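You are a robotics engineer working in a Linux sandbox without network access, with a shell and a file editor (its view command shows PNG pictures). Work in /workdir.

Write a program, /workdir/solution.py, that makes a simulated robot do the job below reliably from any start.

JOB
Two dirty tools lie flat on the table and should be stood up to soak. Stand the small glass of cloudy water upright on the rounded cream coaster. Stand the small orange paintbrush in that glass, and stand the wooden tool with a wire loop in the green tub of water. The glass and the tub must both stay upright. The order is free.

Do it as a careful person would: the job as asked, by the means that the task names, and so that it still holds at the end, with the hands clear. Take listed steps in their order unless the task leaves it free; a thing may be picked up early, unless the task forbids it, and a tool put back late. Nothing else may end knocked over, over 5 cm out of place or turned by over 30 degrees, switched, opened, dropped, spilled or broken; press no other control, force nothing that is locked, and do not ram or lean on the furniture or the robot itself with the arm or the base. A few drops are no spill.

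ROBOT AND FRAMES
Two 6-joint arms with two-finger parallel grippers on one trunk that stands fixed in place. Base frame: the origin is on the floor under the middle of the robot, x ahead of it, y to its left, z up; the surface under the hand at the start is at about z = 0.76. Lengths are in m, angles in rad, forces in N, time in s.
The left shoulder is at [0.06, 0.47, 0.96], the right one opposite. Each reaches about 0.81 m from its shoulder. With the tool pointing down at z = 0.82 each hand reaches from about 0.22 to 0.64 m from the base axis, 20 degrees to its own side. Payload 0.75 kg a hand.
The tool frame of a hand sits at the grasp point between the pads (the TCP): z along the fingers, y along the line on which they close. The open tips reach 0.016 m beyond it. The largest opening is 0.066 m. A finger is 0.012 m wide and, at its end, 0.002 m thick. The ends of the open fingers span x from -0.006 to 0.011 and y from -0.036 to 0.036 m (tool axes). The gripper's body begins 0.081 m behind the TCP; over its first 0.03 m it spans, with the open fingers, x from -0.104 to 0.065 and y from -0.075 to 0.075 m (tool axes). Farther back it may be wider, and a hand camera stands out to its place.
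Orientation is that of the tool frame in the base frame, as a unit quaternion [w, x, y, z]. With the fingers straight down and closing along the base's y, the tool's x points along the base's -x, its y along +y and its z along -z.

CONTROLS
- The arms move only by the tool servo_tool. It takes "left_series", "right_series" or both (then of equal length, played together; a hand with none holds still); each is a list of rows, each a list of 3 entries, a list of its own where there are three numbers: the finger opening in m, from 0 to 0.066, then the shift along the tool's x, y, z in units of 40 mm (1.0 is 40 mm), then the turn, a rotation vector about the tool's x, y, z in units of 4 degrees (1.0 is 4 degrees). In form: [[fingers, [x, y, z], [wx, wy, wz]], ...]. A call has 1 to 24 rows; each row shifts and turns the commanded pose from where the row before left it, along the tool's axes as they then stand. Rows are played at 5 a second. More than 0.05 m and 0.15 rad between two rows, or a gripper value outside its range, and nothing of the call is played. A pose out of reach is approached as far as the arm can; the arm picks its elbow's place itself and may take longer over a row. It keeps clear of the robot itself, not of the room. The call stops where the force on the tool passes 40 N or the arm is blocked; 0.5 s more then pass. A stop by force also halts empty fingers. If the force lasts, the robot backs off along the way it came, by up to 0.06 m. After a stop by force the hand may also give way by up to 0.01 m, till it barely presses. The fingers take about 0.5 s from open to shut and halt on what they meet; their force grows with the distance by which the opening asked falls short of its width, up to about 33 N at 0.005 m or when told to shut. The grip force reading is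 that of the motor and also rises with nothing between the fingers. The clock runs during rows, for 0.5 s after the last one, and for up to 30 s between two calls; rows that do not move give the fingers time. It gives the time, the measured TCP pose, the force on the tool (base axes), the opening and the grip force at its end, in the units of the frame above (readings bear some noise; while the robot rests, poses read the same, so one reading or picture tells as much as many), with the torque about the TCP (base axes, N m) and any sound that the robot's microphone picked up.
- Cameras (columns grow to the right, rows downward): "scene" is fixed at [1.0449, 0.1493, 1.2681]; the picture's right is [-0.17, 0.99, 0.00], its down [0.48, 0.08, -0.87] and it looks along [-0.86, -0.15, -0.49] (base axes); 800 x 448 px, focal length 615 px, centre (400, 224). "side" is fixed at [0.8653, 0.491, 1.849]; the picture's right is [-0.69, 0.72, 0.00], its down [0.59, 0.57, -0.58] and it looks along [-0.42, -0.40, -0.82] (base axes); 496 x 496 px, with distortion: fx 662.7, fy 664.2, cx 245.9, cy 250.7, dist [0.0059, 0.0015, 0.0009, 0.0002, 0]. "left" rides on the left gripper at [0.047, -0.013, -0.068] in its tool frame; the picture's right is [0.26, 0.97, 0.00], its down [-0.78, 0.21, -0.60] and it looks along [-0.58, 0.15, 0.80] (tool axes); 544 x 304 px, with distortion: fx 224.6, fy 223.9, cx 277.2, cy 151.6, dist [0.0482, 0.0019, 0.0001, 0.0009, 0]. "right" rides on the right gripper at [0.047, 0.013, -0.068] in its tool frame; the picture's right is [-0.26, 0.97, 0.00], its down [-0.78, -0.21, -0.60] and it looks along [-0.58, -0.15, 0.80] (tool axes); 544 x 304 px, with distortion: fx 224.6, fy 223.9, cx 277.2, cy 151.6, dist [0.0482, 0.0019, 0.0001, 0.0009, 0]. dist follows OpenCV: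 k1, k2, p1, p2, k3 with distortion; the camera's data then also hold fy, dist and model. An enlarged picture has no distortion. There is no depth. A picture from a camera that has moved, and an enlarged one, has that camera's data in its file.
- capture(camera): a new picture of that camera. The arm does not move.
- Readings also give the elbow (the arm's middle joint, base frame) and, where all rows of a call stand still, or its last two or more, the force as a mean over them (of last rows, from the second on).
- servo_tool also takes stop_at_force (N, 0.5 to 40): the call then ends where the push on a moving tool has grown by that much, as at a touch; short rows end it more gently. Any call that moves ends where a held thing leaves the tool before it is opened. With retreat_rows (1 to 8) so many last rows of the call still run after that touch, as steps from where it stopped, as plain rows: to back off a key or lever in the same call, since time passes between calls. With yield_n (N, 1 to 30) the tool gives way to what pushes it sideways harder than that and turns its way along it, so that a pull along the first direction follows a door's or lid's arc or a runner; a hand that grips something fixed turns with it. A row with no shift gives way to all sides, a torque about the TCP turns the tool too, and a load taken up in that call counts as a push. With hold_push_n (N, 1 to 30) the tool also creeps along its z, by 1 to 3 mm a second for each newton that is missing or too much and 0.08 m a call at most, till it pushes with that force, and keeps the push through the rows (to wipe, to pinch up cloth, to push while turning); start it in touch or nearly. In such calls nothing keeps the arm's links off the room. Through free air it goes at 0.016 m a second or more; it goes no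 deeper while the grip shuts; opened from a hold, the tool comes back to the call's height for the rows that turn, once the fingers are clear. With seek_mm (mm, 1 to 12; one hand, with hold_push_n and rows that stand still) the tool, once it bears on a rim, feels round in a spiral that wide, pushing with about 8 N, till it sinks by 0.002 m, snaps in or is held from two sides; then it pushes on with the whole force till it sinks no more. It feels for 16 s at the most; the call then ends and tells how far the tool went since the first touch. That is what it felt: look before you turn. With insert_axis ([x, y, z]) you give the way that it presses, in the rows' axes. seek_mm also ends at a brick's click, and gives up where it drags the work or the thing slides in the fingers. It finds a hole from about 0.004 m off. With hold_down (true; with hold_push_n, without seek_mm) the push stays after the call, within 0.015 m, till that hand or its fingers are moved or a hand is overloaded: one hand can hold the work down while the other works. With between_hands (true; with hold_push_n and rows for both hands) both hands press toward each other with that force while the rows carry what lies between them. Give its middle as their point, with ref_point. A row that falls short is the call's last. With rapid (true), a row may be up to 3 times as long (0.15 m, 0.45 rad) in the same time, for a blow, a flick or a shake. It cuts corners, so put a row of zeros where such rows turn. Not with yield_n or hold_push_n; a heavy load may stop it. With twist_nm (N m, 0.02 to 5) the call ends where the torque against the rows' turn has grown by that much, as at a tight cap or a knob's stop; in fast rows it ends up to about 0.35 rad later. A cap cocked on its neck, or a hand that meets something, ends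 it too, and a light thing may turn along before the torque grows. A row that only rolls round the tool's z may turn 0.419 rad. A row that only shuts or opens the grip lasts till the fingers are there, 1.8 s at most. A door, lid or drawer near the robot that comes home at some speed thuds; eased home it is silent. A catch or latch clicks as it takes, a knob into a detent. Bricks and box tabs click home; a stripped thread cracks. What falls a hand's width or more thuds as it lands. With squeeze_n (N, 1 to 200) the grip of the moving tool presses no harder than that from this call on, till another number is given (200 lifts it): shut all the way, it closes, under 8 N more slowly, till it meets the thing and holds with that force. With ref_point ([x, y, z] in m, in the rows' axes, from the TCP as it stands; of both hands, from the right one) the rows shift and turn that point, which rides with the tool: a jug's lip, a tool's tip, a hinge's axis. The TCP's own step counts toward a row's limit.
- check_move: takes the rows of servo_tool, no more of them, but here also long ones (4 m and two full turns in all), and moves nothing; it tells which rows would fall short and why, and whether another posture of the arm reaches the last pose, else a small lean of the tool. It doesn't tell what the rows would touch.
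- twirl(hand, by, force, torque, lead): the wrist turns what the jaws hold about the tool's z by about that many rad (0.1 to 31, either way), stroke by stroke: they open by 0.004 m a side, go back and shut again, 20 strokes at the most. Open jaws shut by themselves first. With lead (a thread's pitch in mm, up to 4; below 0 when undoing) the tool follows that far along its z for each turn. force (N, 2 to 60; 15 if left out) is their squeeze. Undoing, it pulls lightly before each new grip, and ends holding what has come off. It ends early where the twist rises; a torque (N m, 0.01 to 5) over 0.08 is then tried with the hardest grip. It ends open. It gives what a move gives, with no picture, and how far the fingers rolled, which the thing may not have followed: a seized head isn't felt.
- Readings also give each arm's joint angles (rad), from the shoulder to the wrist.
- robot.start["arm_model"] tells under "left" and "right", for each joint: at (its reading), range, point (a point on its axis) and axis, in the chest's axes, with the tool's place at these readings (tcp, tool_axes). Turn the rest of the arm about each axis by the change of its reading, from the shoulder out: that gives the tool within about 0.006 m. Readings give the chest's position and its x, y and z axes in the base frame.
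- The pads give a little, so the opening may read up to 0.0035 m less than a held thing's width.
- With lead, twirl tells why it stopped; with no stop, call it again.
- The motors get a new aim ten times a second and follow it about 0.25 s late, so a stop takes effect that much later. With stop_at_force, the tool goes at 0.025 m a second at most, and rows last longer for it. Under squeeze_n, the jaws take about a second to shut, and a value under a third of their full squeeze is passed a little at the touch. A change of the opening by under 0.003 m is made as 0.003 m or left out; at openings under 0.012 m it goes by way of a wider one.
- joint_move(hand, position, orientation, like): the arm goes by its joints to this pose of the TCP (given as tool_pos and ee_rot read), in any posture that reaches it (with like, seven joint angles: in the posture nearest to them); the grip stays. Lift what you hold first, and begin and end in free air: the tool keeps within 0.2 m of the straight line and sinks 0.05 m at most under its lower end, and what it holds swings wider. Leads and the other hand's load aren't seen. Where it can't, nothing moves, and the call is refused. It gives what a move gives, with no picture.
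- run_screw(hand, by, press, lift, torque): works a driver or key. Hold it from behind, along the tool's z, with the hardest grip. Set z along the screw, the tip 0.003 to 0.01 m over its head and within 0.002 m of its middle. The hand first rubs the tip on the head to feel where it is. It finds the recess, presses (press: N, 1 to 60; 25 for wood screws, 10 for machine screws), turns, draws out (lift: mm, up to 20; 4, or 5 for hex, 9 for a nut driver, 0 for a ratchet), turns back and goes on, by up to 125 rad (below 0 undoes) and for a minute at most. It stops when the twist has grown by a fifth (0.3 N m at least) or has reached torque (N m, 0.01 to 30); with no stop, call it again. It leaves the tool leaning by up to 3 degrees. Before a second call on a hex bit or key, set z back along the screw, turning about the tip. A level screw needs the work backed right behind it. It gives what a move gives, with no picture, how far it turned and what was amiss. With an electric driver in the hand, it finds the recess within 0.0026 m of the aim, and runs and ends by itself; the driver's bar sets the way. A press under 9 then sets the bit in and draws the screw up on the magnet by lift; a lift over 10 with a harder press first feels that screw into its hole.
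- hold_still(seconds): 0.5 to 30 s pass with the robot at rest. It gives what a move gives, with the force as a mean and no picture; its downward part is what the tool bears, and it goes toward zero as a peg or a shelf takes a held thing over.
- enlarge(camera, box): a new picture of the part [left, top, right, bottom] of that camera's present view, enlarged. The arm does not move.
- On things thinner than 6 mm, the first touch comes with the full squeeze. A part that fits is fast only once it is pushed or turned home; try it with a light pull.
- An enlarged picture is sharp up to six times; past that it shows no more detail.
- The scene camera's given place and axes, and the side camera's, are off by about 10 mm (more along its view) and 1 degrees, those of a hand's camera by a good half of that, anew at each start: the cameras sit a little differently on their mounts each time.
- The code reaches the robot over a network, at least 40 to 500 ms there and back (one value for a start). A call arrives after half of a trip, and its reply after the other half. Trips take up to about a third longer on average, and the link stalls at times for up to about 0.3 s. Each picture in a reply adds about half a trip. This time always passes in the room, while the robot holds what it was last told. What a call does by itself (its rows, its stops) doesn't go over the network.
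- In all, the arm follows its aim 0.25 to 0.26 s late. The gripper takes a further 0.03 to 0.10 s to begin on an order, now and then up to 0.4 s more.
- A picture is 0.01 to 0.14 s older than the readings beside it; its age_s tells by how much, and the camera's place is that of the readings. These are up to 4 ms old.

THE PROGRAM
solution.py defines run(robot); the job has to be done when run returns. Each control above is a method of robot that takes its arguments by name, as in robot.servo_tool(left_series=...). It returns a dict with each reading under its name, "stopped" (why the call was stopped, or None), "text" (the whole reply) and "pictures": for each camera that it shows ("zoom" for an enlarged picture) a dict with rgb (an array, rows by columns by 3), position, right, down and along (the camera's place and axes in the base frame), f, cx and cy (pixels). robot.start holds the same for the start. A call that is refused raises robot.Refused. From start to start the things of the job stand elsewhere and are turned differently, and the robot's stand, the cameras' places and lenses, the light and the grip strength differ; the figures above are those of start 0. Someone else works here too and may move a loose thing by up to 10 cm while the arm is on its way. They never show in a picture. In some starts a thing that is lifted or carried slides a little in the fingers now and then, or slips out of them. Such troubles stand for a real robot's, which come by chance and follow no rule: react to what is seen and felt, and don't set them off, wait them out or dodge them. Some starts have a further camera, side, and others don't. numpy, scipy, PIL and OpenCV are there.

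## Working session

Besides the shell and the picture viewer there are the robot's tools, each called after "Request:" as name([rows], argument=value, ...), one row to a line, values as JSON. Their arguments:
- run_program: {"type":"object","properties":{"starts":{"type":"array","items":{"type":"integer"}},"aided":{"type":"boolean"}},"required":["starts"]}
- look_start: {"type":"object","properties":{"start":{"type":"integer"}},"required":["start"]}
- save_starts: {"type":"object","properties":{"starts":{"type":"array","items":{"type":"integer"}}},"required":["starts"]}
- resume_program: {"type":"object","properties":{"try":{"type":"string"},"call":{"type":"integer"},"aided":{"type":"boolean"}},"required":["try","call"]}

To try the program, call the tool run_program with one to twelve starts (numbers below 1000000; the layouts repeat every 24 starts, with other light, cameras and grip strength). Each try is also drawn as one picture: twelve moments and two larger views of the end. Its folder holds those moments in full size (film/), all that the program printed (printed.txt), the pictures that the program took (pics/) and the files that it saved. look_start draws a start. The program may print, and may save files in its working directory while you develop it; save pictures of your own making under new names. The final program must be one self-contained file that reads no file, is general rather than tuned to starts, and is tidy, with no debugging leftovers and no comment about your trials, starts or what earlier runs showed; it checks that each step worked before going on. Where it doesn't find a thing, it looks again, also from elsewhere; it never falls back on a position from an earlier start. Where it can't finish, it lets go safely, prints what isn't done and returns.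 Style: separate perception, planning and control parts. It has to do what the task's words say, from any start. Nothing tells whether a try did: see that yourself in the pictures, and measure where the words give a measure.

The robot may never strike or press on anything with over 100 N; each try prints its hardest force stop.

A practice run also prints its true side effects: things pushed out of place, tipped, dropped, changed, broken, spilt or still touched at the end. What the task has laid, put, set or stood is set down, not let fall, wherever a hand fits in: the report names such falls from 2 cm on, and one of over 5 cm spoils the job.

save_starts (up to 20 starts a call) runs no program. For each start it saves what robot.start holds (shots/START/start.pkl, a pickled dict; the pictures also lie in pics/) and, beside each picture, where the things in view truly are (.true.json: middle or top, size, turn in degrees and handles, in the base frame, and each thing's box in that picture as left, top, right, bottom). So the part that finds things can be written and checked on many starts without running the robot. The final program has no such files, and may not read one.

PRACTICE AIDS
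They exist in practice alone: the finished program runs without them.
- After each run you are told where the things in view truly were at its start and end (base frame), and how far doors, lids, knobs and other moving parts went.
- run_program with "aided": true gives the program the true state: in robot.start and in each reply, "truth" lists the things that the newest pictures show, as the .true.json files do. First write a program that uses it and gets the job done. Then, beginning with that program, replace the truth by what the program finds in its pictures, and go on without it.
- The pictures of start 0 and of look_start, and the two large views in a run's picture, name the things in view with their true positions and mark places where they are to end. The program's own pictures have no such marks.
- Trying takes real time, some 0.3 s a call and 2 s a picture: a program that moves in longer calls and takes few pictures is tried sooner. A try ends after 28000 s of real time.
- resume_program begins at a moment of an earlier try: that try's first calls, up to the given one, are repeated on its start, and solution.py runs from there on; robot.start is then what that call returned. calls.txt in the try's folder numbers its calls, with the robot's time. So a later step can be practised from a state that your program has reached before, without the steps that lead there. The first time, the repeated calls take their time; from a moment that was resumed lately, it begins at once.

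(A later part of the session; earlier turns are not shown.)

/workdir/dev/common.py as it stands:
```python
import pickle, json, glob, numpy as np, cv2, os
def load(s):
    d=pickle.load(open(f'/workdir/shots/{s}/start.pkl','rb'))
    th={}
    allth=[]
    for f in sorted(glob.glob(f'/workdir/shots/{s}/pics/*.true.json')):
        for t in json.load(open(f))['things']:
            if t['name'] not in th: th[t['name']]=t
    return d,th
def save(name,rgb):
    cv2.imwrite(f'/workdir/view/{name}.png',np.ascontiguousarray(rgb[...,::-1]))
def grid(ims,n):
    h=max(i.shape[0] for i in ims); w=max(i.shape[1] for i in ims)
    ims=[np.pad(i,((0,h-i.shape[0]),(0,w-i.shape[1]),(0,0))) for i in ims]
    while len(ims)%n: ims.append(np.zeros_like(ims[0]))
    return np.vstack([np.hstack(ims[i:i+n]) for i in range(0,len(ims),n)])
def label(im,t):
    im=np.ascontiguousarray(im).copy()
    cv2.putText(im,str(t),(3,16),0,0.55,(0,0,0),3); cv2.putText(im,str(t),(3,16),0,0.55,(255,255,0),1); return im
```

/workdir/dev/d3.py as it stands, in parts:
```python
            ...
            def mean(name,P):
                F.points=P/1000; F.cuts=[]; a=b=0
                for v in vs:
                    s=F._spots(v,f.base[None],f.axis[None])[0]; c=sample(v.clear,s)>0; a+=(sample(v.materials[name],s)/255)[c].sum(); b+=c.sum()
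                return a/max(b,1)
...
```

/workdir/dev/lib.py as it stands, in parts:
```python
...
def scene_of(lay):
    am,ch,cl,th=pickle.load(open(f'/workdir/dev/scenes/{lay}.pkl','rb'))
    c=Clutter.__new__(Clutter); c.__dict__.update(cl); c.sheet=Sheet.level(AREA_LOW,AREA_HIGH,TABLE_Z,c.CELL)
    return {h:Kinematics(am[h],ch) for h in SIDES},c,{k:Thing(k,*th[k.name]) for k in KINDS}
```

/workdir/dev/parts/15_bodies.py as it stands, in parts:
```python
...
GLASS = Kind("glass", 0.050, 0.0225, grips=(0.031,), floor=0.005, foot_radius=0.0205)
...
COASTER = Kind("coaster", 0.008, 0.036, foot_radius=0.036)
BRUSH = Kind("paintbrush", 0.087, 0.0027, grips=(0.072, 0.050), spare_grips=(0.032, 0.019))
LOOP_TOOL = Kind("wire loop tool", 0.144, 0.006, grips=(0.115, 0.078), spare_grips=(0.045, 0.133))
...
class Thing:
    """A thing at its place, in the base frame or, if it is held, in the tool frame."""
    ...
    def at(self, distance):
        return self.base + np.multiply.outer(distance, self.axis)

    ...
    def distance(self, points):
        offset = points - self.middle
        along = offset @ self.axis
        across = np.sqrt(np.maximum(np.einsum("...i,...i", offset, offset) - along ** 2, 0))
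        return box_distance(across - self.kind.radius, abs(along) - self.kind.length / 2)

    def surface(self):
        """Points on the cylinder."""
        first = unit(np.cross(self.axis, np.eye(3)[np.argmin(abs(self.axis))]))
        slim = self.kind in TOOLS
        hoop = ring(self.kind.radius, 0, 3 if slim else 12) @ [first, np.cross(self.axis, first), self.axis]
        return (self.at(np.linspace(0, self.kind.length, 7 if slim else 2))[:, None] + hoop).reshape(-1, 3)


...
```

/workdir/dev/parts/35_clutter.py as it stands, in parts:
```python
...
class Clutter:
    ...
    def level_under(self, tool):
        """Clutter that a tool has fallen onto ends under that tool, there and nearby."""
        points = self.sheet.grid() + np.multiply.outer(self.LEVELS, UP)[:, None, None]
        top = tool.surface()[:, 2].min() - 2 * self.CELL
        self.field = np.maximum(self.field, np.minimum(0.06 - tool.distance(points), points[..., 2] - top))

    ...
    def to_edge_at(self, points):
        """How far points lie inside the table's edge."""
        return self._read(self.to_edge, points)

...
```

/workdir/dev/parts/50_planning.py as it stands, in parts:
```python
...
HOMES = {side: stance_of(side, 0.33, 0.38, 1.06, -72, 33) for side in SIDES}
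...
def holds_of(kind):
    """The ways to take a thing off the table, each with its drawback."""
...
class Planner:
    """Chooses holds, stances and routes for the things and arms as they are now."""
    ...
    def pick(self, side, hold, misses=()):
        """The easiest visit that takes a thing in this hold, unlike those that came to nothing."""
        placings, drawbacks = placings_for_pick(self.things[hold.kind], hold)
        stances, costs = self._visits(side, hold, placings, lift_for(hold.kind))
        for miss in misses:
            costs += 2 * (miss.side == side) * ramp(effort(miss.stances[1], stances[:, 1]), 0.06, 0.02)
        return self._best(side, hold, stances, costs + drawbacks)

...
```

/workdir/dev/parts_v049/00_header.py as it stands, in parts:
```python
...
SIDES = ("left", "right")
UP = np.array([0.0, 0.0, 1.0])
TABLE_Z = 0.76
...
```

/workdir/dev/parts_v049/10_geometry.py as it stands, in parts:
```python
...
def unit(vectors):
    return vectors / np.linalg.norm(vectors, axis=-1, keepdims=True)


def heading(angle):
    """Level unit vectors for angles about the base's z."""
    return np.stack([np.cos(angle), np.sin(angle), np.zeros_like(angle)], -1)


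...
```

Request:
run_program(starts=[285,262,287,246,161,158,22,5], aided=true)

```text
start 285: the program ran to its end; ended at 408 s after 383 calls; force stops 0; side effects: none; picture: runs/052_start285/film.png
truly, at the start (base frame, m): small glass middle [0.567, -0.096, 0.785], turned -133.0 degrees; round clay coaster middle [0.306, 0.066, 0.764], turned 93.0 degrees; small paintbrush middle [0.436, -0.059, 0.762], turned 50.0 degrees; wire loop tool middle [0.338, -0.174, 0.766], turned 129.0 degrees; clay reclaim tub middle [0.552, 0.15, 0.793], turned 120.0 degrees; clear plastic film middle [0.388, 0.201, 0.773], its own corners [[0.304, 0.271, 0.76], [0.291, 0.151, 0.76], [0.472, 0.131, 0.76], [0.486, 0.248, 0.76]], 99% lying open; clear parts tray middle [0.386, 0.195, 0.769], turned -90.0 degrees; instruction leaflet middle [0.377, 0.189, 0.76], its own corners [[0.288, 0.247, 0.76], [0.308, 0.109, 0.76], [0.466, 0.132, 0.76], [0.446, 0.27, 0.76]], 100% lying open; lid middle [0.672, 0.209, 0.88], turned -96.0 degrees; used paper towel middle [0.344, 0.397, 0.765], its own corners [[0.296, 0.427, 0.763], [0.342, 0.34, 0.765], [0.392, 0.366, 0.763], [0.347, 0.454, 0.764]], 100% lying open; vitamin bottle middle [0.672, 0.209, 0.823], turned -96.0 degrees; used paper towel middle [0.335, 0.421, 0.77], its own corners [[0.29, 0.483, 0.769], [0.352, 0.345, 0.768], [0.379, 0.359, 0.771], [0.317, 0.497, 0.771]], 90% lying open
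truly, at the end (base frame, m): small glass middle [0.306, 0.064, 0.793], turned -133.0 degrees; round clay coaster middle [0.306, 0.066, 0.764], turned 93.0 degrees; small paintbrush middle [0.304, 0.074, 0.81], turned -74.0 degrees; wire loop tool middle [0.552, 0.129, 0.814], turned 89.0 degrees; clay reclaim tub middle [0.552, 0.15, 0.793], turned 120.0 degrees; wheel head middle [0.408, 0.546, 0.841], turned -90.0 degrees; used paper towel middle [0.335, 0.421, 0.77], its own corners [[0.29, 0.483, 0.769], [0.352, 0.345, 0.768], [0.379, 0.359, 0.771], [0.317, 0.497, 0.771]], 90% lying open; wheel speed dial middle [0.412, 0.481, 0.799], turned to 0.0 degrees (shut 0.0, open 180.0); used paper towel middle [0.344, 0.397, 0.765], its own corners [[0.296, 0.427, 0.763], [0.342, 0.34, 0.765], [0.392, 0.366, 0.763], [0.347, 0.454, 0.764]], 100% lying open; splash pan middle [0.408, 0.546, 0.827], turned -79.0 degrees; cardboard box middle [0.426, 0.486, 0.801], turned -71.0 degrees; vase shaping guide middle [0.366, 0.467, 0.767], turned -90.0 degrees; bowl shaping guide middle [0.381, 0.481, 0.767], turned -90.0 degrees; mini pottery wheel middle [0.408, 0.546, 0.796], turned -79.0 degrees; clear plastic film middle [0.388, 0.201, 0.773], its own corners [[0.304, 0.271, 0.76], [0.291, 0.151, 0.76], [0.472, 0.131, 0.76], [0.486, 0.248, 0.76]], 99% lying open; clear parts tray middle [0.386, 0.195, 0.769], turned -90.0 degrees
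truly, parts that move: wheel speed dial turns from 0 (shut) to 180 (open) degrees: 0 at the start, 0 to 0 on the way, 0 at the end; wheel spindle turns from 0 (shut) to 360 (open) degrees: -0 at the start, -0 to -0 on the way, -0 at the end

start 262: the program ran to its end; ended at 641 s after 446 calls; force stops 0; side effects: none; picture: runs/052_start262/film.png
truly, at the start (base frame, m): small glass middle [0.588, 0.046, 0.785], turned -90.0 degrees; round clay coaster middle [0.25, -0.044, 0.764], turned -165.0 degrees; small paintbrush middle [0.465, -0.051, 0.762], turned -22.0 degrees; wire loop tool middle [0.343, -0.116, 0.766], turned 99.0 degrees; clay reclaim tub middle [0.493, 0.099, 0.793], turned -58.0 degrees; clear plastic film middle [0.338, 0.251, 0.773], its own corners [[0.254, 0.321, 0.76], [0.241, 0.201, 0.76], [0.422, 0.181, 0.76], [0.436, 0.298, 0.76]], 99% lying open; clear parts tray middle [0.336, 0.245, 0.769], turned -90.0 degrees; instruction leaflet middle [0.327, 0.239, 0.76], its own corners [[0.238, 0.297, 0.76], [0.258, 0.159, 0.76], [0.416, 0.182, 0.76], [0.396, 0.32, 0.76]], 100% lying open; lid middle [0.622, 0.259, 0.88], turned -96.0 degrees
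truly, at the end (base frame, m): small glass middle [0.252, -0.045, 0.793], turned -150.0 degrees; round clay coaster middle [0.25, -0.044, 0.764], turned -164.0 degrees; small paintbrush middle [0.259, -0.052, 0.81], turned 127.0 degrees; wire loop tool middle [0.495, 0.077, 0.816], turned 91.0 degrees; clay reclaim tub middle [0.493, 0.1, 0.793], turned -58.0 degrees; wheel speed dial middle [0.362, 0.531, 0.799], turned to 0.0 degrees (shut 0.0, open 180.0); wheel head middle [0.358, 0.596, 0.841], turned -90.0 degrees; used paper towel middle [0.294, 0.447, 0.765], its own corners [[0.246, 0.477, 0.763], [0.292, 0.39, 0.765], [0.342, 0.416, 0.763], [0.297, 0.504, 0.764]], 100% lying open; used paper towel middle [0.285, 0.471, 0.77], its own corners [[0.24, 0.533, 0.769], [0.302, 0.395, 0.768], [0.329, 0.409, 0.771], [0.267, 0.547, 0.771]], 90% lying open; wheel spindle middle [0.358, 0.596, 0.832], turned to -0.0 degrees (shut 0.0, open 360.0); cardboard box middle [0.376, 0.536, 0.801], turned -71.0 degrees; clear plastic film middle [0.338, 0.251, 0.773], its own corners [[0.254, 0.321, 0.76], [0.241, 0.201, 0.76], [0.422, 0.181, 0.76], [0.436, 0.298, 0.76]], 99% lying open; splash pan middle [0.358, 0.596, 0.827], turned -79.0 degrees; vase shaping guide middle [0.316, 0.517, 0.767], turned -90.0 degrees; clear parts tray middle [0.336, 0.245, 0.769], turned -90.0 degrees; bowl shaping guide middle [0.331, 0.531, 0.767], turned -90.0 degrees
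truly, parts that move: wheel speed dial turns from 0 (shut) to 180 (open) degrees: 0 at the start, 0 to 0 on the way, 0 at the end; wheel spindle turns from 0 (shut) to 360 (open) degrees: -0 at the start, -0 to -0 on the way, -0 at the end; tea light carton lid turns from 0 (shut) to 170 (open) degrees: -0 at the start, -0 to -0 on the way, -0 at the end
Trying again: the left arm stopped: stopped in row 9 (left hand): the held thing left the tool; the commanded pose is now the measured one.

start 287: the program ran to its end; ended at 449 s after 382 calls; force stops 0; side effects: none; picture: runs/052_start287/film.png
truly, at the start (base frame, m): small glass middle [0.544, 0.0, 0.785], turned -138.0 degrees; round clay coaster middle [0.31, 0.074, 0.764], turned 47.0 degrees; small paintbrush middle [0.586, -0.164, 0.762], turned 99.0 degrees; wire loop tool middle [0.326, -0.159, 0.766], turned -174.0 degrees; clay reclaim tub middle [0.586, 0.095, 0.793], turned 8.0 degrees; clear plastic film middle [0.388, 0.201, 0.773], its own corners [[0.304, 0.271, 0.76], [0.291, 0.151, 0.76], [0.472, 0.131, 0.76], [0.486, 0.248, 0.76]], 99% lying open; clear parts tray middle [0.386, 0.195, 0.769], turned -90.0 degrees; instruction leaflet middle [0.377, 0.189, 0.76], its own corners [[0.288, 0.247, 0.76], [0.308, 0.109, 0.76], [0.466, 0.132, 0.76], [0.446, 0.27, 0.76]], 100% lying open; used paper towel middle [0.344, 0.397, 0.765], its own corners [[0.296, 0.428, 0.763], [0.341, 0.34, 0.765], [0.392, 0.366, 0.763], [0.347, 0.454, 0.764]], 100% lying open; lid middle [0.672, 0.209, 0.88], turned -96.0 degrees; used paper towel middle [0.334, 0.421, 0.77], its own corners [[0.289, 0.483, 0.769], [0.352, 0.345, 0.768], [0.379, 0.359, 0.771], [0.316, 0.497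, 0.771]], 90% lying open; vitamin bottle middle [0.672, 0.209, 0.823], turned -96.0 degrees; wheel speed dial middle [0.412, 0.481, 0.799], turned to 0.0 degrees (shut 0.0, open 180.0); vase shaping guide middle [0.366, 0.467, 0.767], turned -90.0 degrees; cardboard box middle [0.426, 0.486, 0.801], turned -71.0 degrees
truly, at the end (base frame, m): small glass middle [0.31, 0.075, 0.793], turned -138.0 degrees; round clay coaster middle [0.31, 0.074, 0.764], turned 47.0 degrees; small paintbrush middle [0.319, 0.078, 0.81], turned -165.0 degrees; wire loop tool middle [0.597, 0.077, 0.814], turned 117.0 degrees; clay reclaim tub middle [0.586, 0.095, 0.793], turned 8.0 degrees; wheel head middle [0.408, 0.546, 0.841], turned -90.0 degrees; wheel speed dial middle [0.412, 0.481, 0.799], turned to 0.0 degrees (shut 0.0, open 180.0); used paper towel middle [0.334, 0.421, 0.77], its own corners [[0.289, 0.483, 0.769], [0.352, 0.345, 0.768], [0.379, 0.359, 0.771], [0.316, 0.497, 0.771]], 90% lying open; used paper towel middle [0.344, 0.397, 0.765], its own corners [[0.296, 0.428, 0.763], [0.341, 0.34, 0.765], [0.392, 0.366, 0.763], [0.347, 0.454, 0.764]], 100% lying open; splash pan middle [0.408, 0.546, 0.827], turned -79.0 degrees; cardboard box middle [0.426, 0.486, 0.801], turned -71.0 degrees; vase shaping guide middle [0.366, 0.467, 0.767], turned -90.0 degrees; bowl shaping guide middle [0.381, 0.482, 0.767], turned -90.0 degrees; mini pottery wheel middle [0.408, 0.546, 0.796], turned -79.0 degrees; smeared foil scrap middle [0.291, 0.529, 0.764], its own corners [[0.269, 0.557, 0.763], [0.275, 0.497, 0.763], [0.313, 0.501, 0.763], [0.307, 0.561, 0.763]], 100% lying open; clay comb middle [0.34, 0.544, 0.764], turned -90.0 degrees
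truly, parts that move: wheel speed dial turns from 0 (shut) to 180 (open) degrees: 0 at the start, 0 to 0 on the way, 0 at the end

start 246: the program ran to its end; ended at 448 s after 404 calls; force stops 0; side effects: none; picture: runs/052_start246/film.png
truly, at the start (base frame, m): small glass middle [0.452, -0.099, 0.785], turned -57.0 degrees; round clay coaster middle [0.386, 0.111, 0.764], turned -177.0 degrees; small paintbrush middle [0.423, -0.17, 0.762], turned -10.0 degrees; wire loop tool middle [0.303, -0.01, 0.766], turned 90.0 degrees; clay reclaim tub middle [0.518, 0.137, 0.793], turned -39.0 degrees; clear plastic film middle [0.338, 0.251, 0.773], its own corners [[0.254, 0.321, 0.76], [0.241, 0.201, 0.76], [0.422, 0.181, 0.76], [0.436, 0.298, 0.76]], 99% lying open; clear parts tray middle [0.336, 0.245, 0.769], turned -90.0 degrees; instruction leaflet middle [0.327, 0.239, 0.76], its own corners [[0.238, 0.297, 0.76], [0.258, 0.159, 0.76], [0.416, 0.182, 0.76], [0.396, 0.32, 0.76]], 100% lying open; lid middle [0.622, 0.259, 0.88], turned -96.0 degrees
truly, at the end (base frame, m): small glass middle [0.391, 0.112, 0.793], turned -87.0 degrees; round clay coaster middle [0.386, 0.111, 0.764], turned -177.0 degrees; small paintbrush middle [0.369, 0.103, 0.77], turned -59.0 degrees; wire loop tool middle [0.521, 0.118, 0.814], turned 107.0 degrees; clay reclaim tub middle [0.518, 0.137, 0.793], turned -39.0 degrees; wheel speed dial middle [0.362, 0.531, 0.799], turned to 0.0 degrees (shut 0.0, open 180.0); wheel head middle [0.358, 0.596, 0.841], turned -90.0 degrees; used paper towel middle [0.294, 0.447, 0.765], its own corners [[0.246, 0.478, 0.763], [0.291, 0.39, 0.765], [0.342, 0.416, 0.763], [0.297, 0.504, 0.764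]], 100% lying open; used paper towel middle [0.284, 0.471, 0.77], its own corners [[0.239, 0.533, 0.769], [0.302, 0.395, 0.768], [0.329, 0.409, 0.771], [0.266, 0.547, 0.771]], 90% lying open; cardboard box middle [0.376, 0.536, 0.801], turned -71.0 degrees; clear plastic film middle [0.338, 0.251, 0.773], its own corners [[0.254, 0.321, 0.76], [0.241, 0.201, 0.76], [0.422, 0.181, 0.76], [0.436, 0.298, 0.76]], 99% lying open; splash pan middle [0.358, 0.596, 0.827], turned -79.0 degrees; vase shaping guide middle [0.316, 0.517, 0.767], turned -90.0 degrees; clear parts tray middle [0.336, 0.245, 0.769], turned -90.0 degrees; bowl shaping guide middle [0.331, 0.532, 0.767], turned -90.0 degrees; instruction leaflet middle [0.327, 0.239, 0.76], its own corners [[0.238, 0.297, 0.76], [0.258, 0.159, 0.76], [0.416, 0.182, 0.76], [0.396, 0.32, 0.76]], 100% lying open
truly, parts that move: wheel speed dial turns from 0 (shut) to 180 (open) degrees: 0 at the start, 0 to 0 on the way, 0 at the end; wheel spindle turns from 0 (shut) to 360 (open) degrees: -0 at the start, -0 to -0 on the way, -0 at the end
Trying again: the paintbrush cannot be taken as planned where it now is.
Trying again: the right arm stopped: stopped in row 9 (right hand): the held thing left the tool; the commanded pose is now the measured one.
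Not done: the paintbrush was not seen standing on or in the glass.

start 161: the program ran to its end; ended at 427 s after 421 calls; force stops 0; side effects: none; picture: runs/052_start161/film.png
truly, at the start (base frame, m): small glass middle [0.622, -0.121, 0.785], turned -141.0 degrees; round clay coaster middle [0.329, -0.055, 0.764], turned -112.0 degrees; small paintbrush middle [0.517, -0.132, 0.762], turned -115.0 degrees; wire loop tool middle [0.514, -0.261, 0.766], turned -86.0 degrees; clay reclaim tub middle [0.557, 0.116, 0.793], turned 65.0 degrees; clear plastic film middle [0.388, 0.101, 0.773], its own corners [[0.304, 0.171, 0.76], [0.291, 0.051, 0.76], [0.472, 0.031, 0.76], [0.486, 0.148, 0.76]], 99% lying open; clear parts tray middle [0.386, 0.095, 0.769], turned -90.0 degrees; instruction leaflet middle [0.377, 0.089, 0.76], its own corners [[0.288, 0.147, 0.76], [0.308, 0.009, 0.76], [0.466, 0.032, 0.76], [0.446, 0.17, 0.76]], 100% lying open; used paper towel middle [0.344, 0.297, 0.765], its own corners [[0.296, 0.327, 0.763], [0.342, 0.24, 0.765], [0.392, 0.266, 0.763], [0.347, 0.354, 0.764]], 100% lying open; used paper towel middle [0.335, 0.321, 0.77], its own corners [[0.29, 0.383, 0.769], [0.352, 0.245, 0.768], [0.379, 0.259, 0.771], [0.317, 0.397, 0.771]], 90% lying open; lid middle [0.672, 0.109, 0.88], turned -96.0 degrees; wheel speed dial middle [0.412, 0.381, 0.799], turned to 0.0 degrees (shut 0.0, open 180.0); vase shaping guide middle [0.366, 0.367, 0.767], turned -90.0 degrees; cardboard box middle [0.426, 0.386, 0.801], turned -71.0 degrees; bowl shaping guide middle [0.381, 0.381, 0.767], turned -90.0 degrees; vitamin bottle middle [0.672, 0.109, 0.823], turned -96.0 degrees
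truly, at the end (base frame, m): small glass middle [0.33, -0.053, 0.793], turned -159.0 degrees; round clay coaster middle [0.329, -0.055, 0.764], turned -112.0 degrees; small paintbrush middle [0.328, -0.043, 0.81], turned -77.0 degrees; wire loop tool middle [0.568, 0.099, 0.813], turned 113.0 degrees; clay reclaim tub middle [0.557, 0.116, 0.793], turned 65.0 degrees; wheel head middle [0.408, 0.446, 0.841], turned -90.0 degrees; splash pan middle [0.408, 0.446, 0.827], turned -79.0 degrees; wheel speed dial middle [0.412, 0.381, 0.799], turned to 0.0 degrees (shut 0.0, open 180.0); mini pottery wheel middle [0.408, 0.446, 0.796], turned -79.0 degrees; cardboard box middle [0.426, 0.386, 0.801], turned -71.0 degrees; vase shaping guide middle [0.366, 0.367, 0.767], turned -90.0 degrees; used paper towel middle [0.335, 0.321, 0.77], its own corners [[0.29, 0.383, 0.769], [0.352, 0.245, 0.768], [0.379, 0.259, 0.771], [0.317, 0.397, 0.771]], 90% lying open; bowl shaping guide middle [0.381, 0.381, 0.767], turned -90.0 degrees; clay comb middle [0.34, 0.444, 0.764], turned -90.0 degrees; smeared foil scrap middle [0.291, 0.429, 0.764], its own corners [[0.269, 0.457, 0.763], [0.275, 0.397, 0.763], [0.313, 0.401, 0.763], [0.307, 0.461, 0.763]], 100% lying open; used paper towel middle [0.344, 0.297, 0.765], its own corners [[0.296, 0.327, 0.763], [0.342, 0.24, 0.765], [0.392, 0.266, 0.763], [0.347, 0.354, 0.764]], 100% lying open
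truly, parts that move: wheel speed dial turns from 0 (shut) to 180 (open) degrees: 0 at the start, 0 to 0 on the way, 0 at the end; wheel spindle turns from 0 (shut) to 360 (open) degrees: -0 at the start, -0 to -0 on the way, -0 at the end
Trying again: the wire loop tool cannot be taken as planned where it now is.

start 158: the program ran to its end; ended at 343 s after 322 calls; force stops 0; side effects: none; picture: runs/052_start158/film.png
truly, at the start (base frame, m): small glass middle [0.544, -0.002, 0.785], turned -2.0 degrees; round clay coaster middle [0.308, 0.146, 0.764], turned 154.0 degrees; small paintbrush middle [0.526, -0.121, 0.762], turned 34.0 degrees; wire loop tool middle [0.291, -0.072, 0.766], turned 155.0 degrees; clay reclaim tub middle [0.482, 0.166, 0.793], turned -24.0 degrees; clear plastic film middle [0.338, 0.301, 0.773], its own corners [[0.254, 0.371, 0.76], [0.241, 0.251, 0.76], [0.422, 0.231, 0.76], [0.436, 0.348, 0.76]], 99% lying open; clear parts tray middle [0.336, 0.295, 0.769], turned -90.0 degrees; instruction leaflet middle [0.327, 0.289, 0.76], its own corners [[0.238, 0.347, 0.76], [0.258, 0.209, 0.76], [0.416, 0.232, 0.76], [0.396, 0.37, 0.76]], 100% lying open; lid middle [0.622, 0.309, 0.88], turned -96.0 degrees; vitamin bottle middle [0.622, 0.309, 0.823], turned -96.0 degrees
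truly, at the end (base frame, m): small glass middle [0.31, 0.145, 0.793], turned 43.0 degrees; round clay coaster middle [0.308, 0.146, 0.764], turned 154.0 degrees; small paintbrush middle [0.31, 0.155, 0.81], turned -92.0 degrees; wire loop tool middle [0.499, 0.176, 0.813], turned -147.0 degrees; clay reclaim tub middle [0.482, 0.166, 0.793], turned -24.0 degrees; clear plastic film middle [0.338, 0.301, 0.773], its own corners [[0.254, 0.371, 0.76], [0.241, 0.251, 0.76], [0.422, 0.231, 0.76], [0.436, 0.348, 0.76]], 99% lying open; clear parts tray middle [0.336, 0.295, 0.769], turned -90.0 degrees; instruction leaflet middle [0.327, 0.289, 0.76], its own corners [[0.238, 0.347, 0.76], [0.258, 0.209, 0.76], [0.416, 0.232, 0.76], [0.396, 0.37, 0.76]], 100% lying open; used paper towel middle [0.294, 0.497, 0.765], its own corners [[0.246, 0.528, 0.763], [0.291, 0.44, 0.765], [0.342, 0.466, 0.763], [0.297, 0.554, 0.764]], 100% lying open; used paper towel middle [0.284, 0.521, 0.77], its own corners [[0.239, 0.583, 0.769], [0.302, 0.445, 0.768], [0.329, 0.459, 0.771], [0.266, 0.597, 0.771]], 90% lying open; wheel speed dial middle [0.362, 0.581, 0.799], turned to 0.0 degrees (shut 0.0, open 180.0); lid middle [0.622, 0.309, 0.88], turned -96.0 degrees; cardboard box middle [0.376, 0.586, 0.801], turned -71.0 degrees; wheel head middle [0.358, 0.646, 0.841], turned -90.0 degrees; vase shaping guide middle [0.316, 0.567, 0.767], turned -90.0 degrees; splash pan middle [0.358, 0.646, 0.827], turned -79.0 degrees
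truly, parts that move: wheel speed dial turns from 0 (shut) to 180 (open) degrees: 0 at the start, 0 to 0 on the way, 0 at the end; tea light carton lid turns from 0 (shut) to 170 (open) degrees: -0 at the start, -0 to -0 on the way, -0 at the end

start 22: the program ran to its end; ended at 587 s after 537 calls; force stops 0; side effects: none; picture: runs/052_start22/film.png
truly, at the start (base frame, m): small glass middle [0.588, 0.046, 0.785], turned -90.0 degrees; round clay coaster middle [0.25, -0.044, 0.764], turned -165.0 degrees; small paintbrush middle [0.465, -0.051, 0.762], turned -22.0 degrees; wire loop tool middle [0.343, -0.116, 0.766], turned 99.0 degrees; clay reclaim tub middle [0.493, 0.099, 0.793], turned -58.0 degrees; clear plastic film middle [0.338, 0.251, 0.773], its own corners [[0.254, 0.321, 0.76], [0.241, 0.201, 0.76], [0.422, 0.181, 0.76], [0.436, 0.298, 0.76]], 99% lying open; clear parts tray middle [0.336, 0.245, 0.769], turned -90.0 degrees; instruction leaflet middle [0.327, 0.239, 0.76], its own corners [[0.238, 0.297, 0.76], [0.258, 0.159, 0.76], [0.416, 0.182, 0.76], [0.396, 0.32, 0.76]], 100% lying open; lid middle [0.622, 0.259, 0.88], turned -96.0 degrees; vitamin bottle middle [0.622, 0.259, 0.823], turned -96.0 degrees; used paper towel middle [0.294, 0.447, 0.765], its own corners [[0.246, 0.478, 0.763], [0.291, 0.39, 0.765], [0.342, 0.416, 0.763], [0.297, 0.504, 0.764]], 100% lying open; used paper towel middle [0.284, 0.471, 0.77], its own corners [[0.239, 0.533, 0.769], [0.302, 0.395, 0.768], [0.329, 0.409, 0.771], [0.266, 0.547, 0.771]], 90% lying open
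truly, at the end (base frame, m): small glass middle [0.252, -0.044, 0.793], turned -136.0 degrees; round clay coaster middle [0.25, -0.044, 0.764], turned -164.0 degrees; small paintbrush middle [0.26, -0.037, 0.81], turned -148.0 degrees; wire loop tool middle [0.508, 0.11, 0.813], turned -147.0 degrees; clay reclaim tub middle [0.493, 0.099, 0.793], turned -58.0 degrees; wheel speed dial middle [0.362, 0.531, 0.799], turned to 0.0 degrees (shut 0.0, open 180.0); wheel head middle [0.358, 0.596, 0.841], turned -90.0 degrees; used paper towel middle [0.294, 0.447, 0.765], its own corners [[0.246, 0.478, 0.763], [0.291, 0.39, 0.765], [0.342, 0.416, 0.763], [0.297, 0.504, 0.764]], 100% lying open; used paper towel middle [0.284, 0.471, 0.77], its own corners [[0.239, 0.533, 0.769], [0.302, 0.395, 0.768], [0.329, 0.409, 0.771], [0.266, 0.547, 0.771]], 90% lying open; cardboard box middle [0.376, 0.536, 0.801], turned -71.0 degrees; clear plastic film middle [0.342, 0.247, 0.772], its own corners [[0.25, 0.305, 0.76], [0.254, 0.186, 0.76], [0.43, 0.187, 0.76], [0.435, 0.306, 0.76]], 98% lying open; splash pan middle [0.358, 0.596, 0.827], turned -79.0 degrees; vase shaping guide middle [0.316, 0.517, 0.767], turned -90.0 degrees; clear parts tray middle [0.338, 0.241, 0.769], turned -83.0 degrees; bowl shaping guide middle [0.331, 0.532, 0.767], turned -90.0 degrees; instruction leaflet middle [0.329, 0.239, 0.76], its own corners [[0.239, 0.296, 0.76], [0.261, 0.157, 0.76], [0.419, 0.182, 0.76], [0.397, 0.321, 0.76]], 100% lying open
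truly, parts that move: wheel speed dial turns from 0 (shut) to 180 (open) degrees: 0 at the start, 0 to 0 on the way, 0 at the end; tea light carton lid turns from 0 (shut) to 170 (open) degrees: -0 at the start, -0 to -0 on the way, -0 at the end
Trying again: the left arm stopped: stopped in row 17 (left hand): the held thing left the tool; the commanded pose is now the measured one.

start 5: the program ran to its end; ended at 545 s after 379 calls; force stops 0; side effects: none; picture: runs/052_start5/film.png
truly, at the start (base frame, m): small glass middle [0.387, -0.063, 0.785], turned -17.0 degrees; round clay coaster middle [0.292, 0.111, 0.764], turned 13.0 degrees; small paintbrush middle [0.488, -0.05, 0.762], turned -151.0 degrees; wire loop tool middle [0.25, -0.137, 0.766], turned 96.0 degrees; clay reclaim tub middle [0.42, 0.097, 0.793], turned 113.0 degrees; clear plastic film middle [0.338, 0.251, 0.773], its own corners [[0.254, 0.321, 0.76], [0.241, 0.201, 0.76], [0.422, 0.181, 0.76], [0.436, 0.298, 0.76]], 99% lying open; clear parts tray middle [0.336, 0.245, 0.769], turned -90.0 degrees; instruction leaflet middle [0.327, 0.239, 0.76], its own corners [[0.238, 0.297, 0.76], [0.258, 0.159, 0.76], [0.416, 0.182, 0.76], [0.396, 0.32, 0.76]], 100% lying open; lid middle [0.622, 0.259, 0.88], turned -96.0 degrees
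truly, at the end (base frame, m): small glass middle [0.291, 0.111, 0.793], turned -17.0 degrees; round clay coaster middle [0.292, 0.111, 0.764], turned 13.0 degrees; small paintbrush middle [0.3, 0.117, 0.81], turned -150.0 degrees; wire loop tool middle [0.437, 0.107, 0.813], turned -147.0 degrees; clay reclaim tub middle [0.42, 0.097, 0.793], turned 113.0 degrees; wheel speed dial middle [0.362, 0.531, 0.799], turned to 0.0 degrees (shut 0.0, open 180.0); used paper towel middle [0.294, 0.447, 0.765], its own corners [[0.246, 0.478, 0.763], [0.291, 0.39, 0.765], [0.342, 0.416, 0.763], [0.297, 0.504, 0.764]], 100% lying open; wheel head middle [0.358, 0.596, 0.841], turned -90.0 degrees; used paper towel middle [0.284, 0.471, 0.77], its own corners [[0.239, 0.533, 0.769], [0.302, 0.395, 0.768], [0.329, 0.409, 0.771], [0.266, 0.547, 0.771]], 90% lying open; wheel spindle middle [0.358, 0.596, 0.832], turned to -0.0 degrees (shut 0.0, open 360.0); cardboard box middle [0.376, 0.536, 0.801], turned -71.0 degrees; clear plastic film middle [0.338, 0.251, 0.773], its own corners [[0.254, 0.321, 0.76], [0.241, 0.201, 0.76], [0.422, 0.181, 0.76], [0.436, 0.298, 0.76]], 99% lying open; splash pan middle [0.358, 0.596, 0.827], turned -79.0 degrees; vase shaping guide middle [0.316, 0.517, 0.767], turned -90.0 degrees; clear parts tray middle [0.336, 0.245, 0.769], turned -90.0 degrees; bowl shaping guide middle [0.331, 0.532, 0.767], turned -90.0 degrees
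truly, parts that move: wheel speed dial turns from 0 (shut) to 180 (open) degrees: 0 at the start, 0 to 0 on the way, 0 at the end; wheel spindle turns from 0 (shut) to 360 (open) degrees: -0 at the start, -0 to -0 on the way, -0 at the end
```

```bash
cd /workdir/runs/052_start246; grep -n -A30 "MOVE paint" notes.txt | tail -42 | cut -c1-170; echo; cd ../052_start22; grep -E "MOVE|LET_GO|STOPPED|touched|gripped|hand|lower|wide" notes.txt | tail -42 | cut -c1-170
```

```text
24:[169 191s] MOVE paint right  cost 1.02 (0.390 -0.166 0.777 171 -8) grip 0.074
25-[171 209s] MOVED small paintbrush [22.  6.  0.] since 170
26-[172 210s] MOVED small paintbrush [44. 12.  0.] since 171
27-[176 210s] L17 near paint nv 4 cert 1.80 shift [63.3 18.7  0. ] err [-6.1 -0.2  0. ] 0.57
28-[176 210s] LET_GO <run_path>.Setback: the paintbrush cannot be taken as planned where it now is
29-[186 224s] L18 near tub nv 4 cert 1.81 shift [ 0.2 -0.7  0. ] err [-3.2 -1.1  0. ] 0.00
30-[190 224s] L19 near coast nv 4 cert 1.25 shift [-0.  -0.5  0. ] err [-1.3 -1.1  0. ] 0.00
31-[194 224s] L20 near glass nv 4 cert 1.55 shift [-0.  0.  0.] err [-3.2 -1.5  0. ] 0.00
32-[198 224s] L21 near wire  nv 4 cert 2.07 shift [ 0.3 -0.1  0. ] err [-2.  -1.5  0. ] 0.63
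33-[202 224s] L22 near paint nv 4 cert 1.99 shift [ 2.4 -0.1  0. ] err [-3.6 -0.3  0. ] 1.52
34:[202 224s] MOVE paint right  cost 1.03 (0.455 -0.149 0.777 174 -8) grip 0.074
35-[209 242s] L23 near paint nv 4 cert 2.07 shift [-0.   0.8  0. ] err [-3.7  0.5  0. ] 0.33
36-[215 247s] L24 near paint nv 4 cert 2.01 shift [ 0.7 -0.9  0. ] err [-2.9 -0.4  0. ] 1.59
37-[225 257s] touched [ 1.   0.7 -2. ] fz 3.70
38-[226 260s] gripped w 3.90 fz 3.20
39-[231 263s] L25 hand paint nv 4 cert 2.70 shift [-0.1 -0.3 -1.9] 0.26 err [-2.9 -0.9  0.9] 0.63
40-[233 271s] STOPPED stopped in row 9 (right hand): the held thing left the tool; the commanded pose is now the measured one
41-[233 271s] heard thud
42-[233 271s] LET_GO <run_path>.Setback: the right arm stopped: stopped in row 9 (right hand): the held thing left the tool; the commanded pose is now the measured one
43-[243 284s] L26 near tub nv 4 cert 1.81 shift [-0.2  0.   0. ] err [-3.3 -1.1  0. ] 0.00
44-[247 284s] L27 near coast nv 4 cert 0.82 shift [-0.3 -0.1  0. ] err [-1.6 -1.1  0. ] 0.00
45-[251 284s] L28 near glass nv 4 cert 1.61 shift [ 0.2 -0.2  0. ] err [-3.  -1.8  0. ] 0.00
46-[255 284s] L29 near wire  nv 4 cert 2.01 shift [-0.   0.1  0. ] err [-2.1 -1.4  0. ] 0.70
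47-[259 284s] L30 near paint nv 4 cert 0.00 NONE
48-[277 284s] L31 wide paint nv 4 cert 0.55 NONE
49-[324 350s] L32 wide paint nv 11 cert 1.38 shift [   9.6   45.7 -107.7] err [-2.7 -1.2  1. ] 1.30
50-[324 350s] MOVE wire  left  cost 1.14 (0.300 -0.053 0.777 89 -8) grip 0.114
51-[331 373s] L33 near wire  nv 4 cert 2.08 shift [-0.4  0.2  0. ] err [-2.5 -1.2  0. ] 0.87
52-[337 378s] L34 near wire  nv 4 cert 1.99 shift [ 0.1 -0.   0. ] err [-2.4 -1.2  0. ] 0.99
53-[343 385s] touched [-0.6  0.2 -2. ] fz 8.60
54-[344 393s] gripped w 9.20 fz 3.30
55-[350 397s] L35 hand wire  nv 4 cert 3.75 shift [-0.3  0.4 -0.9] 1.74 err [-2.7 -1.2 -1.3] 1.56
56-[358 404s] L36 hand wire  nv 4 cert 3.67 shift [ 0.3 -0.2  4.8] 7.47 err [-3.  -0.6 -0.1] 1.75
57-[363 404s] L37 handW wire  nv 4 cert 3.79 shift [-0.3 -0.2  0.1] 0.46 err [-3.9 -0.5 -0.4] 2.20
58-[363 404s] L38 near tub nv 4 cert 1.76 shift [-0.3  0.6  0. ] err [-3.7 -0.6  0. ] 0.00
59-[367 413s] lower (0.527 0.090 0.869 105 -60) lean 32.00
60-[372 417s] L39 hand wire  nv 4 cert 3.62 shift [ 3.5  0.7 -1.2] 2.69 err [-2.3 -1.1  4.9] 1.10
61-[372 417s] L40 near tub nv 4 cert 1.72 shift [-0.1 -0.5  0. ] err [-3.8 -1.   0. ] 0.00
62-[372 417s] lowered True off [-1.1 -0.8 -0.9] fz 5.50
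63-[373 421s] MOVED wire loop tool [ -3.  15. -12.] since 372
64-[384 440s] L41 near tub nv 4 cert 1.74 shift [ 0.3 -0.1  0. ] err [-3.4 -1.1  0. ] 0.00

[199 244s] L19 hand paint nv 4 cert 2.22 shift [ 1.5 -1.4 -0.7] 1.65 err [-4.  -1.4 -1.2] 1.25
[207 256s] L20 hand paint nv 4 cert 3.48 shift [1.4 0.3 0.4] 1.99 err [-6.1 -1.7 -2.3] 1.59
[208 260s] lower (0.260 -0.034 0.852 32 48) lean 26.00
[213 264s] L22 hand paint nv 4 cert 3.37 shift [ 0.   1.2 -1.3] 2.69 err [-6.6 -2.1 -1.7] 3.63
[213 264s] lowered True off [ 0.  -0.2 -0.7] fz 4.30
[214 268s] MOVED small paintbrush [-3. -3. -7.] since 213
[243 279s] MOVE wire  right relayed cost 2.37 (0.345 -0.159 0.776 99 0) grip 0.115
[265 315s] touched [ 0.3  1.  -2.5] fz 5.50
[266 318s] gripped w 9.40 fz 10.00
[271 321s] L32 hand wire  nv 4 cert 3.76 shift [ 0.8 -1.1 -4.7] 3.25 err [-3.3 -1.7  3.3] 3.31
[278 335s] L33 hand wire  nv 4 cert 2.40 shift [0.1 2.6 8.7] 8.88 err [-5.1  0.   0. ] 2.24
[283 335s] L34 handW wire  nv 4 cert 2.38 shift [0.4 0.3 0. ] 0.35 err [-5.3  0.5 -0. ] 1.92
[289 345s] L35 hand wire  nv 4 cert 2.41 shift [-0.1 -1.6  0. ] 1.99 err [-6.3 -0.4  1. ] 0.36
[291 352s] lower (0.373 -0.009 0.776 -30 6) lean 90.00
[298 360s] touched [ 0.7  2.4 -0.1] fz 3.10
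[298 360s] lowered True off [ 0.7  2.4 -0.1] fz 3.10
[325 376s] MOVE wire  left  cost 0.73 (0.374 -0.002 0.777 -31 8) grip 0.116
[343 404s] touched [-0.5  0.4 -0.1] fz 7.70
[344 407s] gripped w 10.70 fz 3.50
[350 410s] L43 hand wire  nv 4 cert 2.63 shift [-0.  -0.8 -0. ] 0.79 err [-5.6 -0.4  0.7] 1.53
[351 416s] MOVED clear parts tray [ 2. -4.  0.] since 350
[351 416s] MOVED clear plastic film [ 4. -4. -1.] since 350
[351 416s] STOPPED stopped in row 17 (left hand): the held thing left the tool; the commanded pose is now the measured one
[351 416s] LET_GO <run_path>.Setback: the left arm stopped: stopped in row 17 (left hand): the held thing left the tool; the commanded pose is now the measured one
[397 429s] L49 wide wire  nv 4 cert 2.11 shift [  11.   125.  -140.9] err [-2.1  0.4  0. ] 1.18
[397 429s] MOVE wire  left relayed cost 4.12 (0.384 0.160 0.777 -108 -8) grip 0.077
[417 470s] touched [ 1.2 -1.3 -2.3] fz 6.90
[418 473s] gripped w 10.90 fz 4.40
[423 475s] L52 hand wire  nv 4 cert 4.11 shift [-0.4 -1.6 -2.2] 1.07 err [-3.4  0.7  1. ] 1.66
[429 484s] L53 hand wire  nv 4 cert 3.60 shift [-0.5  1.5  2.7] 2.17 err [-3.4 -0.2  0. ] 0.59
[431 491s] lower (0.325 0.093 0.777 -151 -7) lean 90.00
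[438 498s] touched [ 0.1 -0.3 -0.1] fz 5.90
[438 498s] lowered True off [ 0.1 -0.3 -0.1] fz 5.90
[464 511s] MOVE wire  left  cost 0.70 (0.360 0.111 0.777 31 -8) grip 0.116
[484 541s] touched [ 1.5 -1.6 -2.1] fz 6.10
[485 544s] gripped w 10.90 fz 5.50
[490 546s] L61 hand wire  nv 4 cert 3.06 shift [2.7 0.9 0.7] 1.88 err [-3.1  2.2 -2.3] 2.44
[497 553s] L62 hand wire  nv 4 cert 2.52 shift [-1.  1. -0.] 2.72 err [-3.6  0.4  0.4] 1.59
[499 557s] lower (0.533 0.123 0.870 32 48) lean 35.00
[505 562s] L64 hand wire  nv 4 cert 2.54 shift [-1.4 -0.5 -1.2] 1.41 err [-2.8  0.4  2.2] 1.33
[505 562s] lowered True off [0.1 0.4 0.3] fz 5.80
[506 566s] MOVED wire loop tool [-13.  -5. -13.] since 505
```

```bash
cd /workdir/dev; export OMP_NUM_THREADS=1 OPENBLAS_NUM_THREADS=1; cat > v4.py <<'P'
import lib,sys,time,copy
from lib import *
H=HOMES; rng=np.random.default_rng(int(sys.argv[1])); t0=time.time(); SC=[scene_of(l) for l in range(24)]
def holds(kind,grips):
    for h,d in holds_of(replace(kind,grips=grips,spare_grips=())): yield Thing(kind,h.base,h.axis),d
def best(P,kind,grips):
    return min(P.pick(s,h).cost+d for h,d in holds(kind,grips) for s in SIDES)
res=[]; base_open=lib.opening_for; kind=BRUSH; G=BRUSH.grips+BRUSH.spare_grips
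while time.time()-t0<240:
    lay=rng.integers(24); K,c,th=SC[lay]; th=dict(th); c=copy.copy(c)
    th[GLASS]=Thing(GLASS,th[COASTER].at(0.008),UP); a=rng.uniform(0,6.3); ax=heading(np.array(a)); n=np.cross(UP,ax)
    off=rng.uniform(0.0252,0.035); al=rng.uniform(-0.05,0.05); m=th[COASTER].base+n*off*rng.choice([-1,1])+ax*al; chord=np.sqrt(0.036**2-off**2)
    if abs(al)<chord: m[2]=0.768+0.0025
    else:
        run=abs(al)+0.0435-chord; s=np.sign(al); slope=0.008/run; ax=unit(ax-s*slope*UP); m[2]=TABLE_Z+0.0025+0.0435*slope
        if abs(al)-0.0435>chord: continue
    t=Thing(kind,m-ax*kind.length/2,ax); th[kind]=t
    if th[LOOP_TOOL].distance(t.surface()).min()<0.02 or c.distance(t.surface()).min()<0 or c.to_edge_at(m[None])[0]<0.005: continue
    c.level_under(t); lib.opening_for=base_open
    P=Planner(K,c,th,dict(H)); A=best(P,kind,G); B=min(A,best(P,kind,(0.081,)))
    th2=dict(th); th2[COASTER]=Thing(COASTER,th[COASTER].base-0.005*UP,UP); P=Planner(K,c,th2,dict(H))
    C=best(P,kind,G); D=min(C,best(P,kind,(0.081,))); E=F=D
    if np.isinf(D):
        E=best(P,kind,(0.007,)); lib.opening_for=lambda k:2*k.radius+0.012; F=best(P,kind,G+(0.081,))
    res.append((abs(al)<chord,*np.isfinite([A,B,C,D,E,F])))
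res=np.array(res,float)
for b in (0,1): print('level' if b else 'leaning',(res[:,0]==b).sum(),res[res[:,0]==b,1:].mean(0).round(2))
P
(python3 v4.py 0 > /tmp/a.txt 2>&1 & python3 v4.py 1 > /tmp/b.txt 2>&1; wait); echo 'now, +0.081, coaster, both, both+0.007, both+narrow'; tail -n3 /tmp/a.txt /tmp/b.txt
```

```text
now, +0.081, coaster, both, both+0.007, both+narrow
==> /tmp/a.txt <==
leaning 95 [0.94 0.95 0.95 0.96 0.97 0.98]
level 81 [0.49 0.74 0.88 0.96 0.99 0.99]

==> /tmp/b.txt <==
leaning 104 [0.94 0.97 0.96 0.97 0.99 0.99]
level 67 [0.45 0.69 0.75 0.91 0.99 0.99]
```

```bash
cd /workdir/dev; ls; ls parts; cat build.sh; cat ed.py; wc -l parts/*.py; ls /workdir | head -50
```

```text
a1.py
a2.py
a3.py
a4.py
a5.py
a6.py
a7.py
a8.py
an.py
b1.py
b2.py
b3.py
b4.py
build.sh
c1.py
c2.py
check.py
clutter3.pkl
common.py
d1.py
d2.py
d3.py
d4.py
det.pkl
e1.py
e2.py
e3.py
e4.py
e5.py
e6.py
ed.py
exp_anchor.py
explib.py
f1.py
f2.py
f2_0.pkl
f2_1.pkl
f3.py
f4.py
f4_0.pkl
f4_1.pkl
f5.py
final_257f20eb.py.txt
final_candidate.py.txt
final_candidate2.py.txt
force_miss.py
force_skew.py
g1.py
g1_0.pkl
g1_1.pkl
g2.py
h1.py
h2.py
h2_0.pkl
h2_1.pkl
h3.py
j1.py
j2.py
joints.pkl
k1.py
k1_0.pkl
k1_1.pkl
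k2.py
k3.py
k3_0.txt
k3_1.txt
k4.py
k4_0.txt
k4_1.txt
kin0.pkl
kin2.pkl
kin4.pkl
lib.py
m1.py
m2.py
m3.py
mat.pkl
mk_scenes.py
n.sh
neg.pkl
p1.py
p2.py
p3.py
p3_0.txt
p3_1.txt
parts
parts_before_wiring
parts_v023
parts_v031
parts_v044
parts_v049
q1.py
r1.py
r2.py
r3.py
r4.py
r5.py
r6.py
r7.py
recorder.py
replay.py
s1.py
s281.pkl
sc_029_start262.pkl
sc_049_start282.pkl
sc_049_start285.pkl
scenes
stub.py
t1.py
t10.py
t2.py
t3.py
t4.py
t5.py
t6.py
t7.py
t8.py
t9.py
u1.py
u2.py
u3.py
u4.py
v1.py
v2.py
v3.py
v4.py
vals.py
why.py
00_header.py
10_geometry.py
15_bodies.py
20_pictures.py
30_evidence.py
32_finding.py
35_clutter.py
38_scene.py
50_planning.py
60_control.py
70_job.py
#!/bin/bash
# build.sh [extra files]: parts + extras -> solution.py
cd /workdir/dev; python3 - "$@" <<'P'
import sys,glob
open('/workdir/solution.py','w').write('\n\n\n'.join(open(f).read().strip('\n') for f in sorted(glob.glob('parts/*.py'))+sys.argv[1:])+'\n')
P
python3 -m py_compile /workdir/solution.py; rm -rf /workdir/__pycache__
python3 check.py
def sub(f,a,b):
    f='/workdir/dev/'+('parts/'+f if f[0].isdigit() else f); s=open(f).read(); assert s.count(a)==1,(f,s.count(a),a); open(f,'w').write(s.replace(a,b))
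   27 parts/00_header.py
  163 parts/10_geometry.py
  112 parts/15_bodies.py
  258 parts/20_pictures.py
   52 parts/30_evidence.py
  246 parts/32_finding.py
   68 parts/35_clutter.py
   45 parts/38_scene.py
  315 parts/50_planning.py
  184 parts/60_control.py
  286 parts/70_job.py
 1756 total
dev
pics
runs
shots
solution.py
start0
view
```

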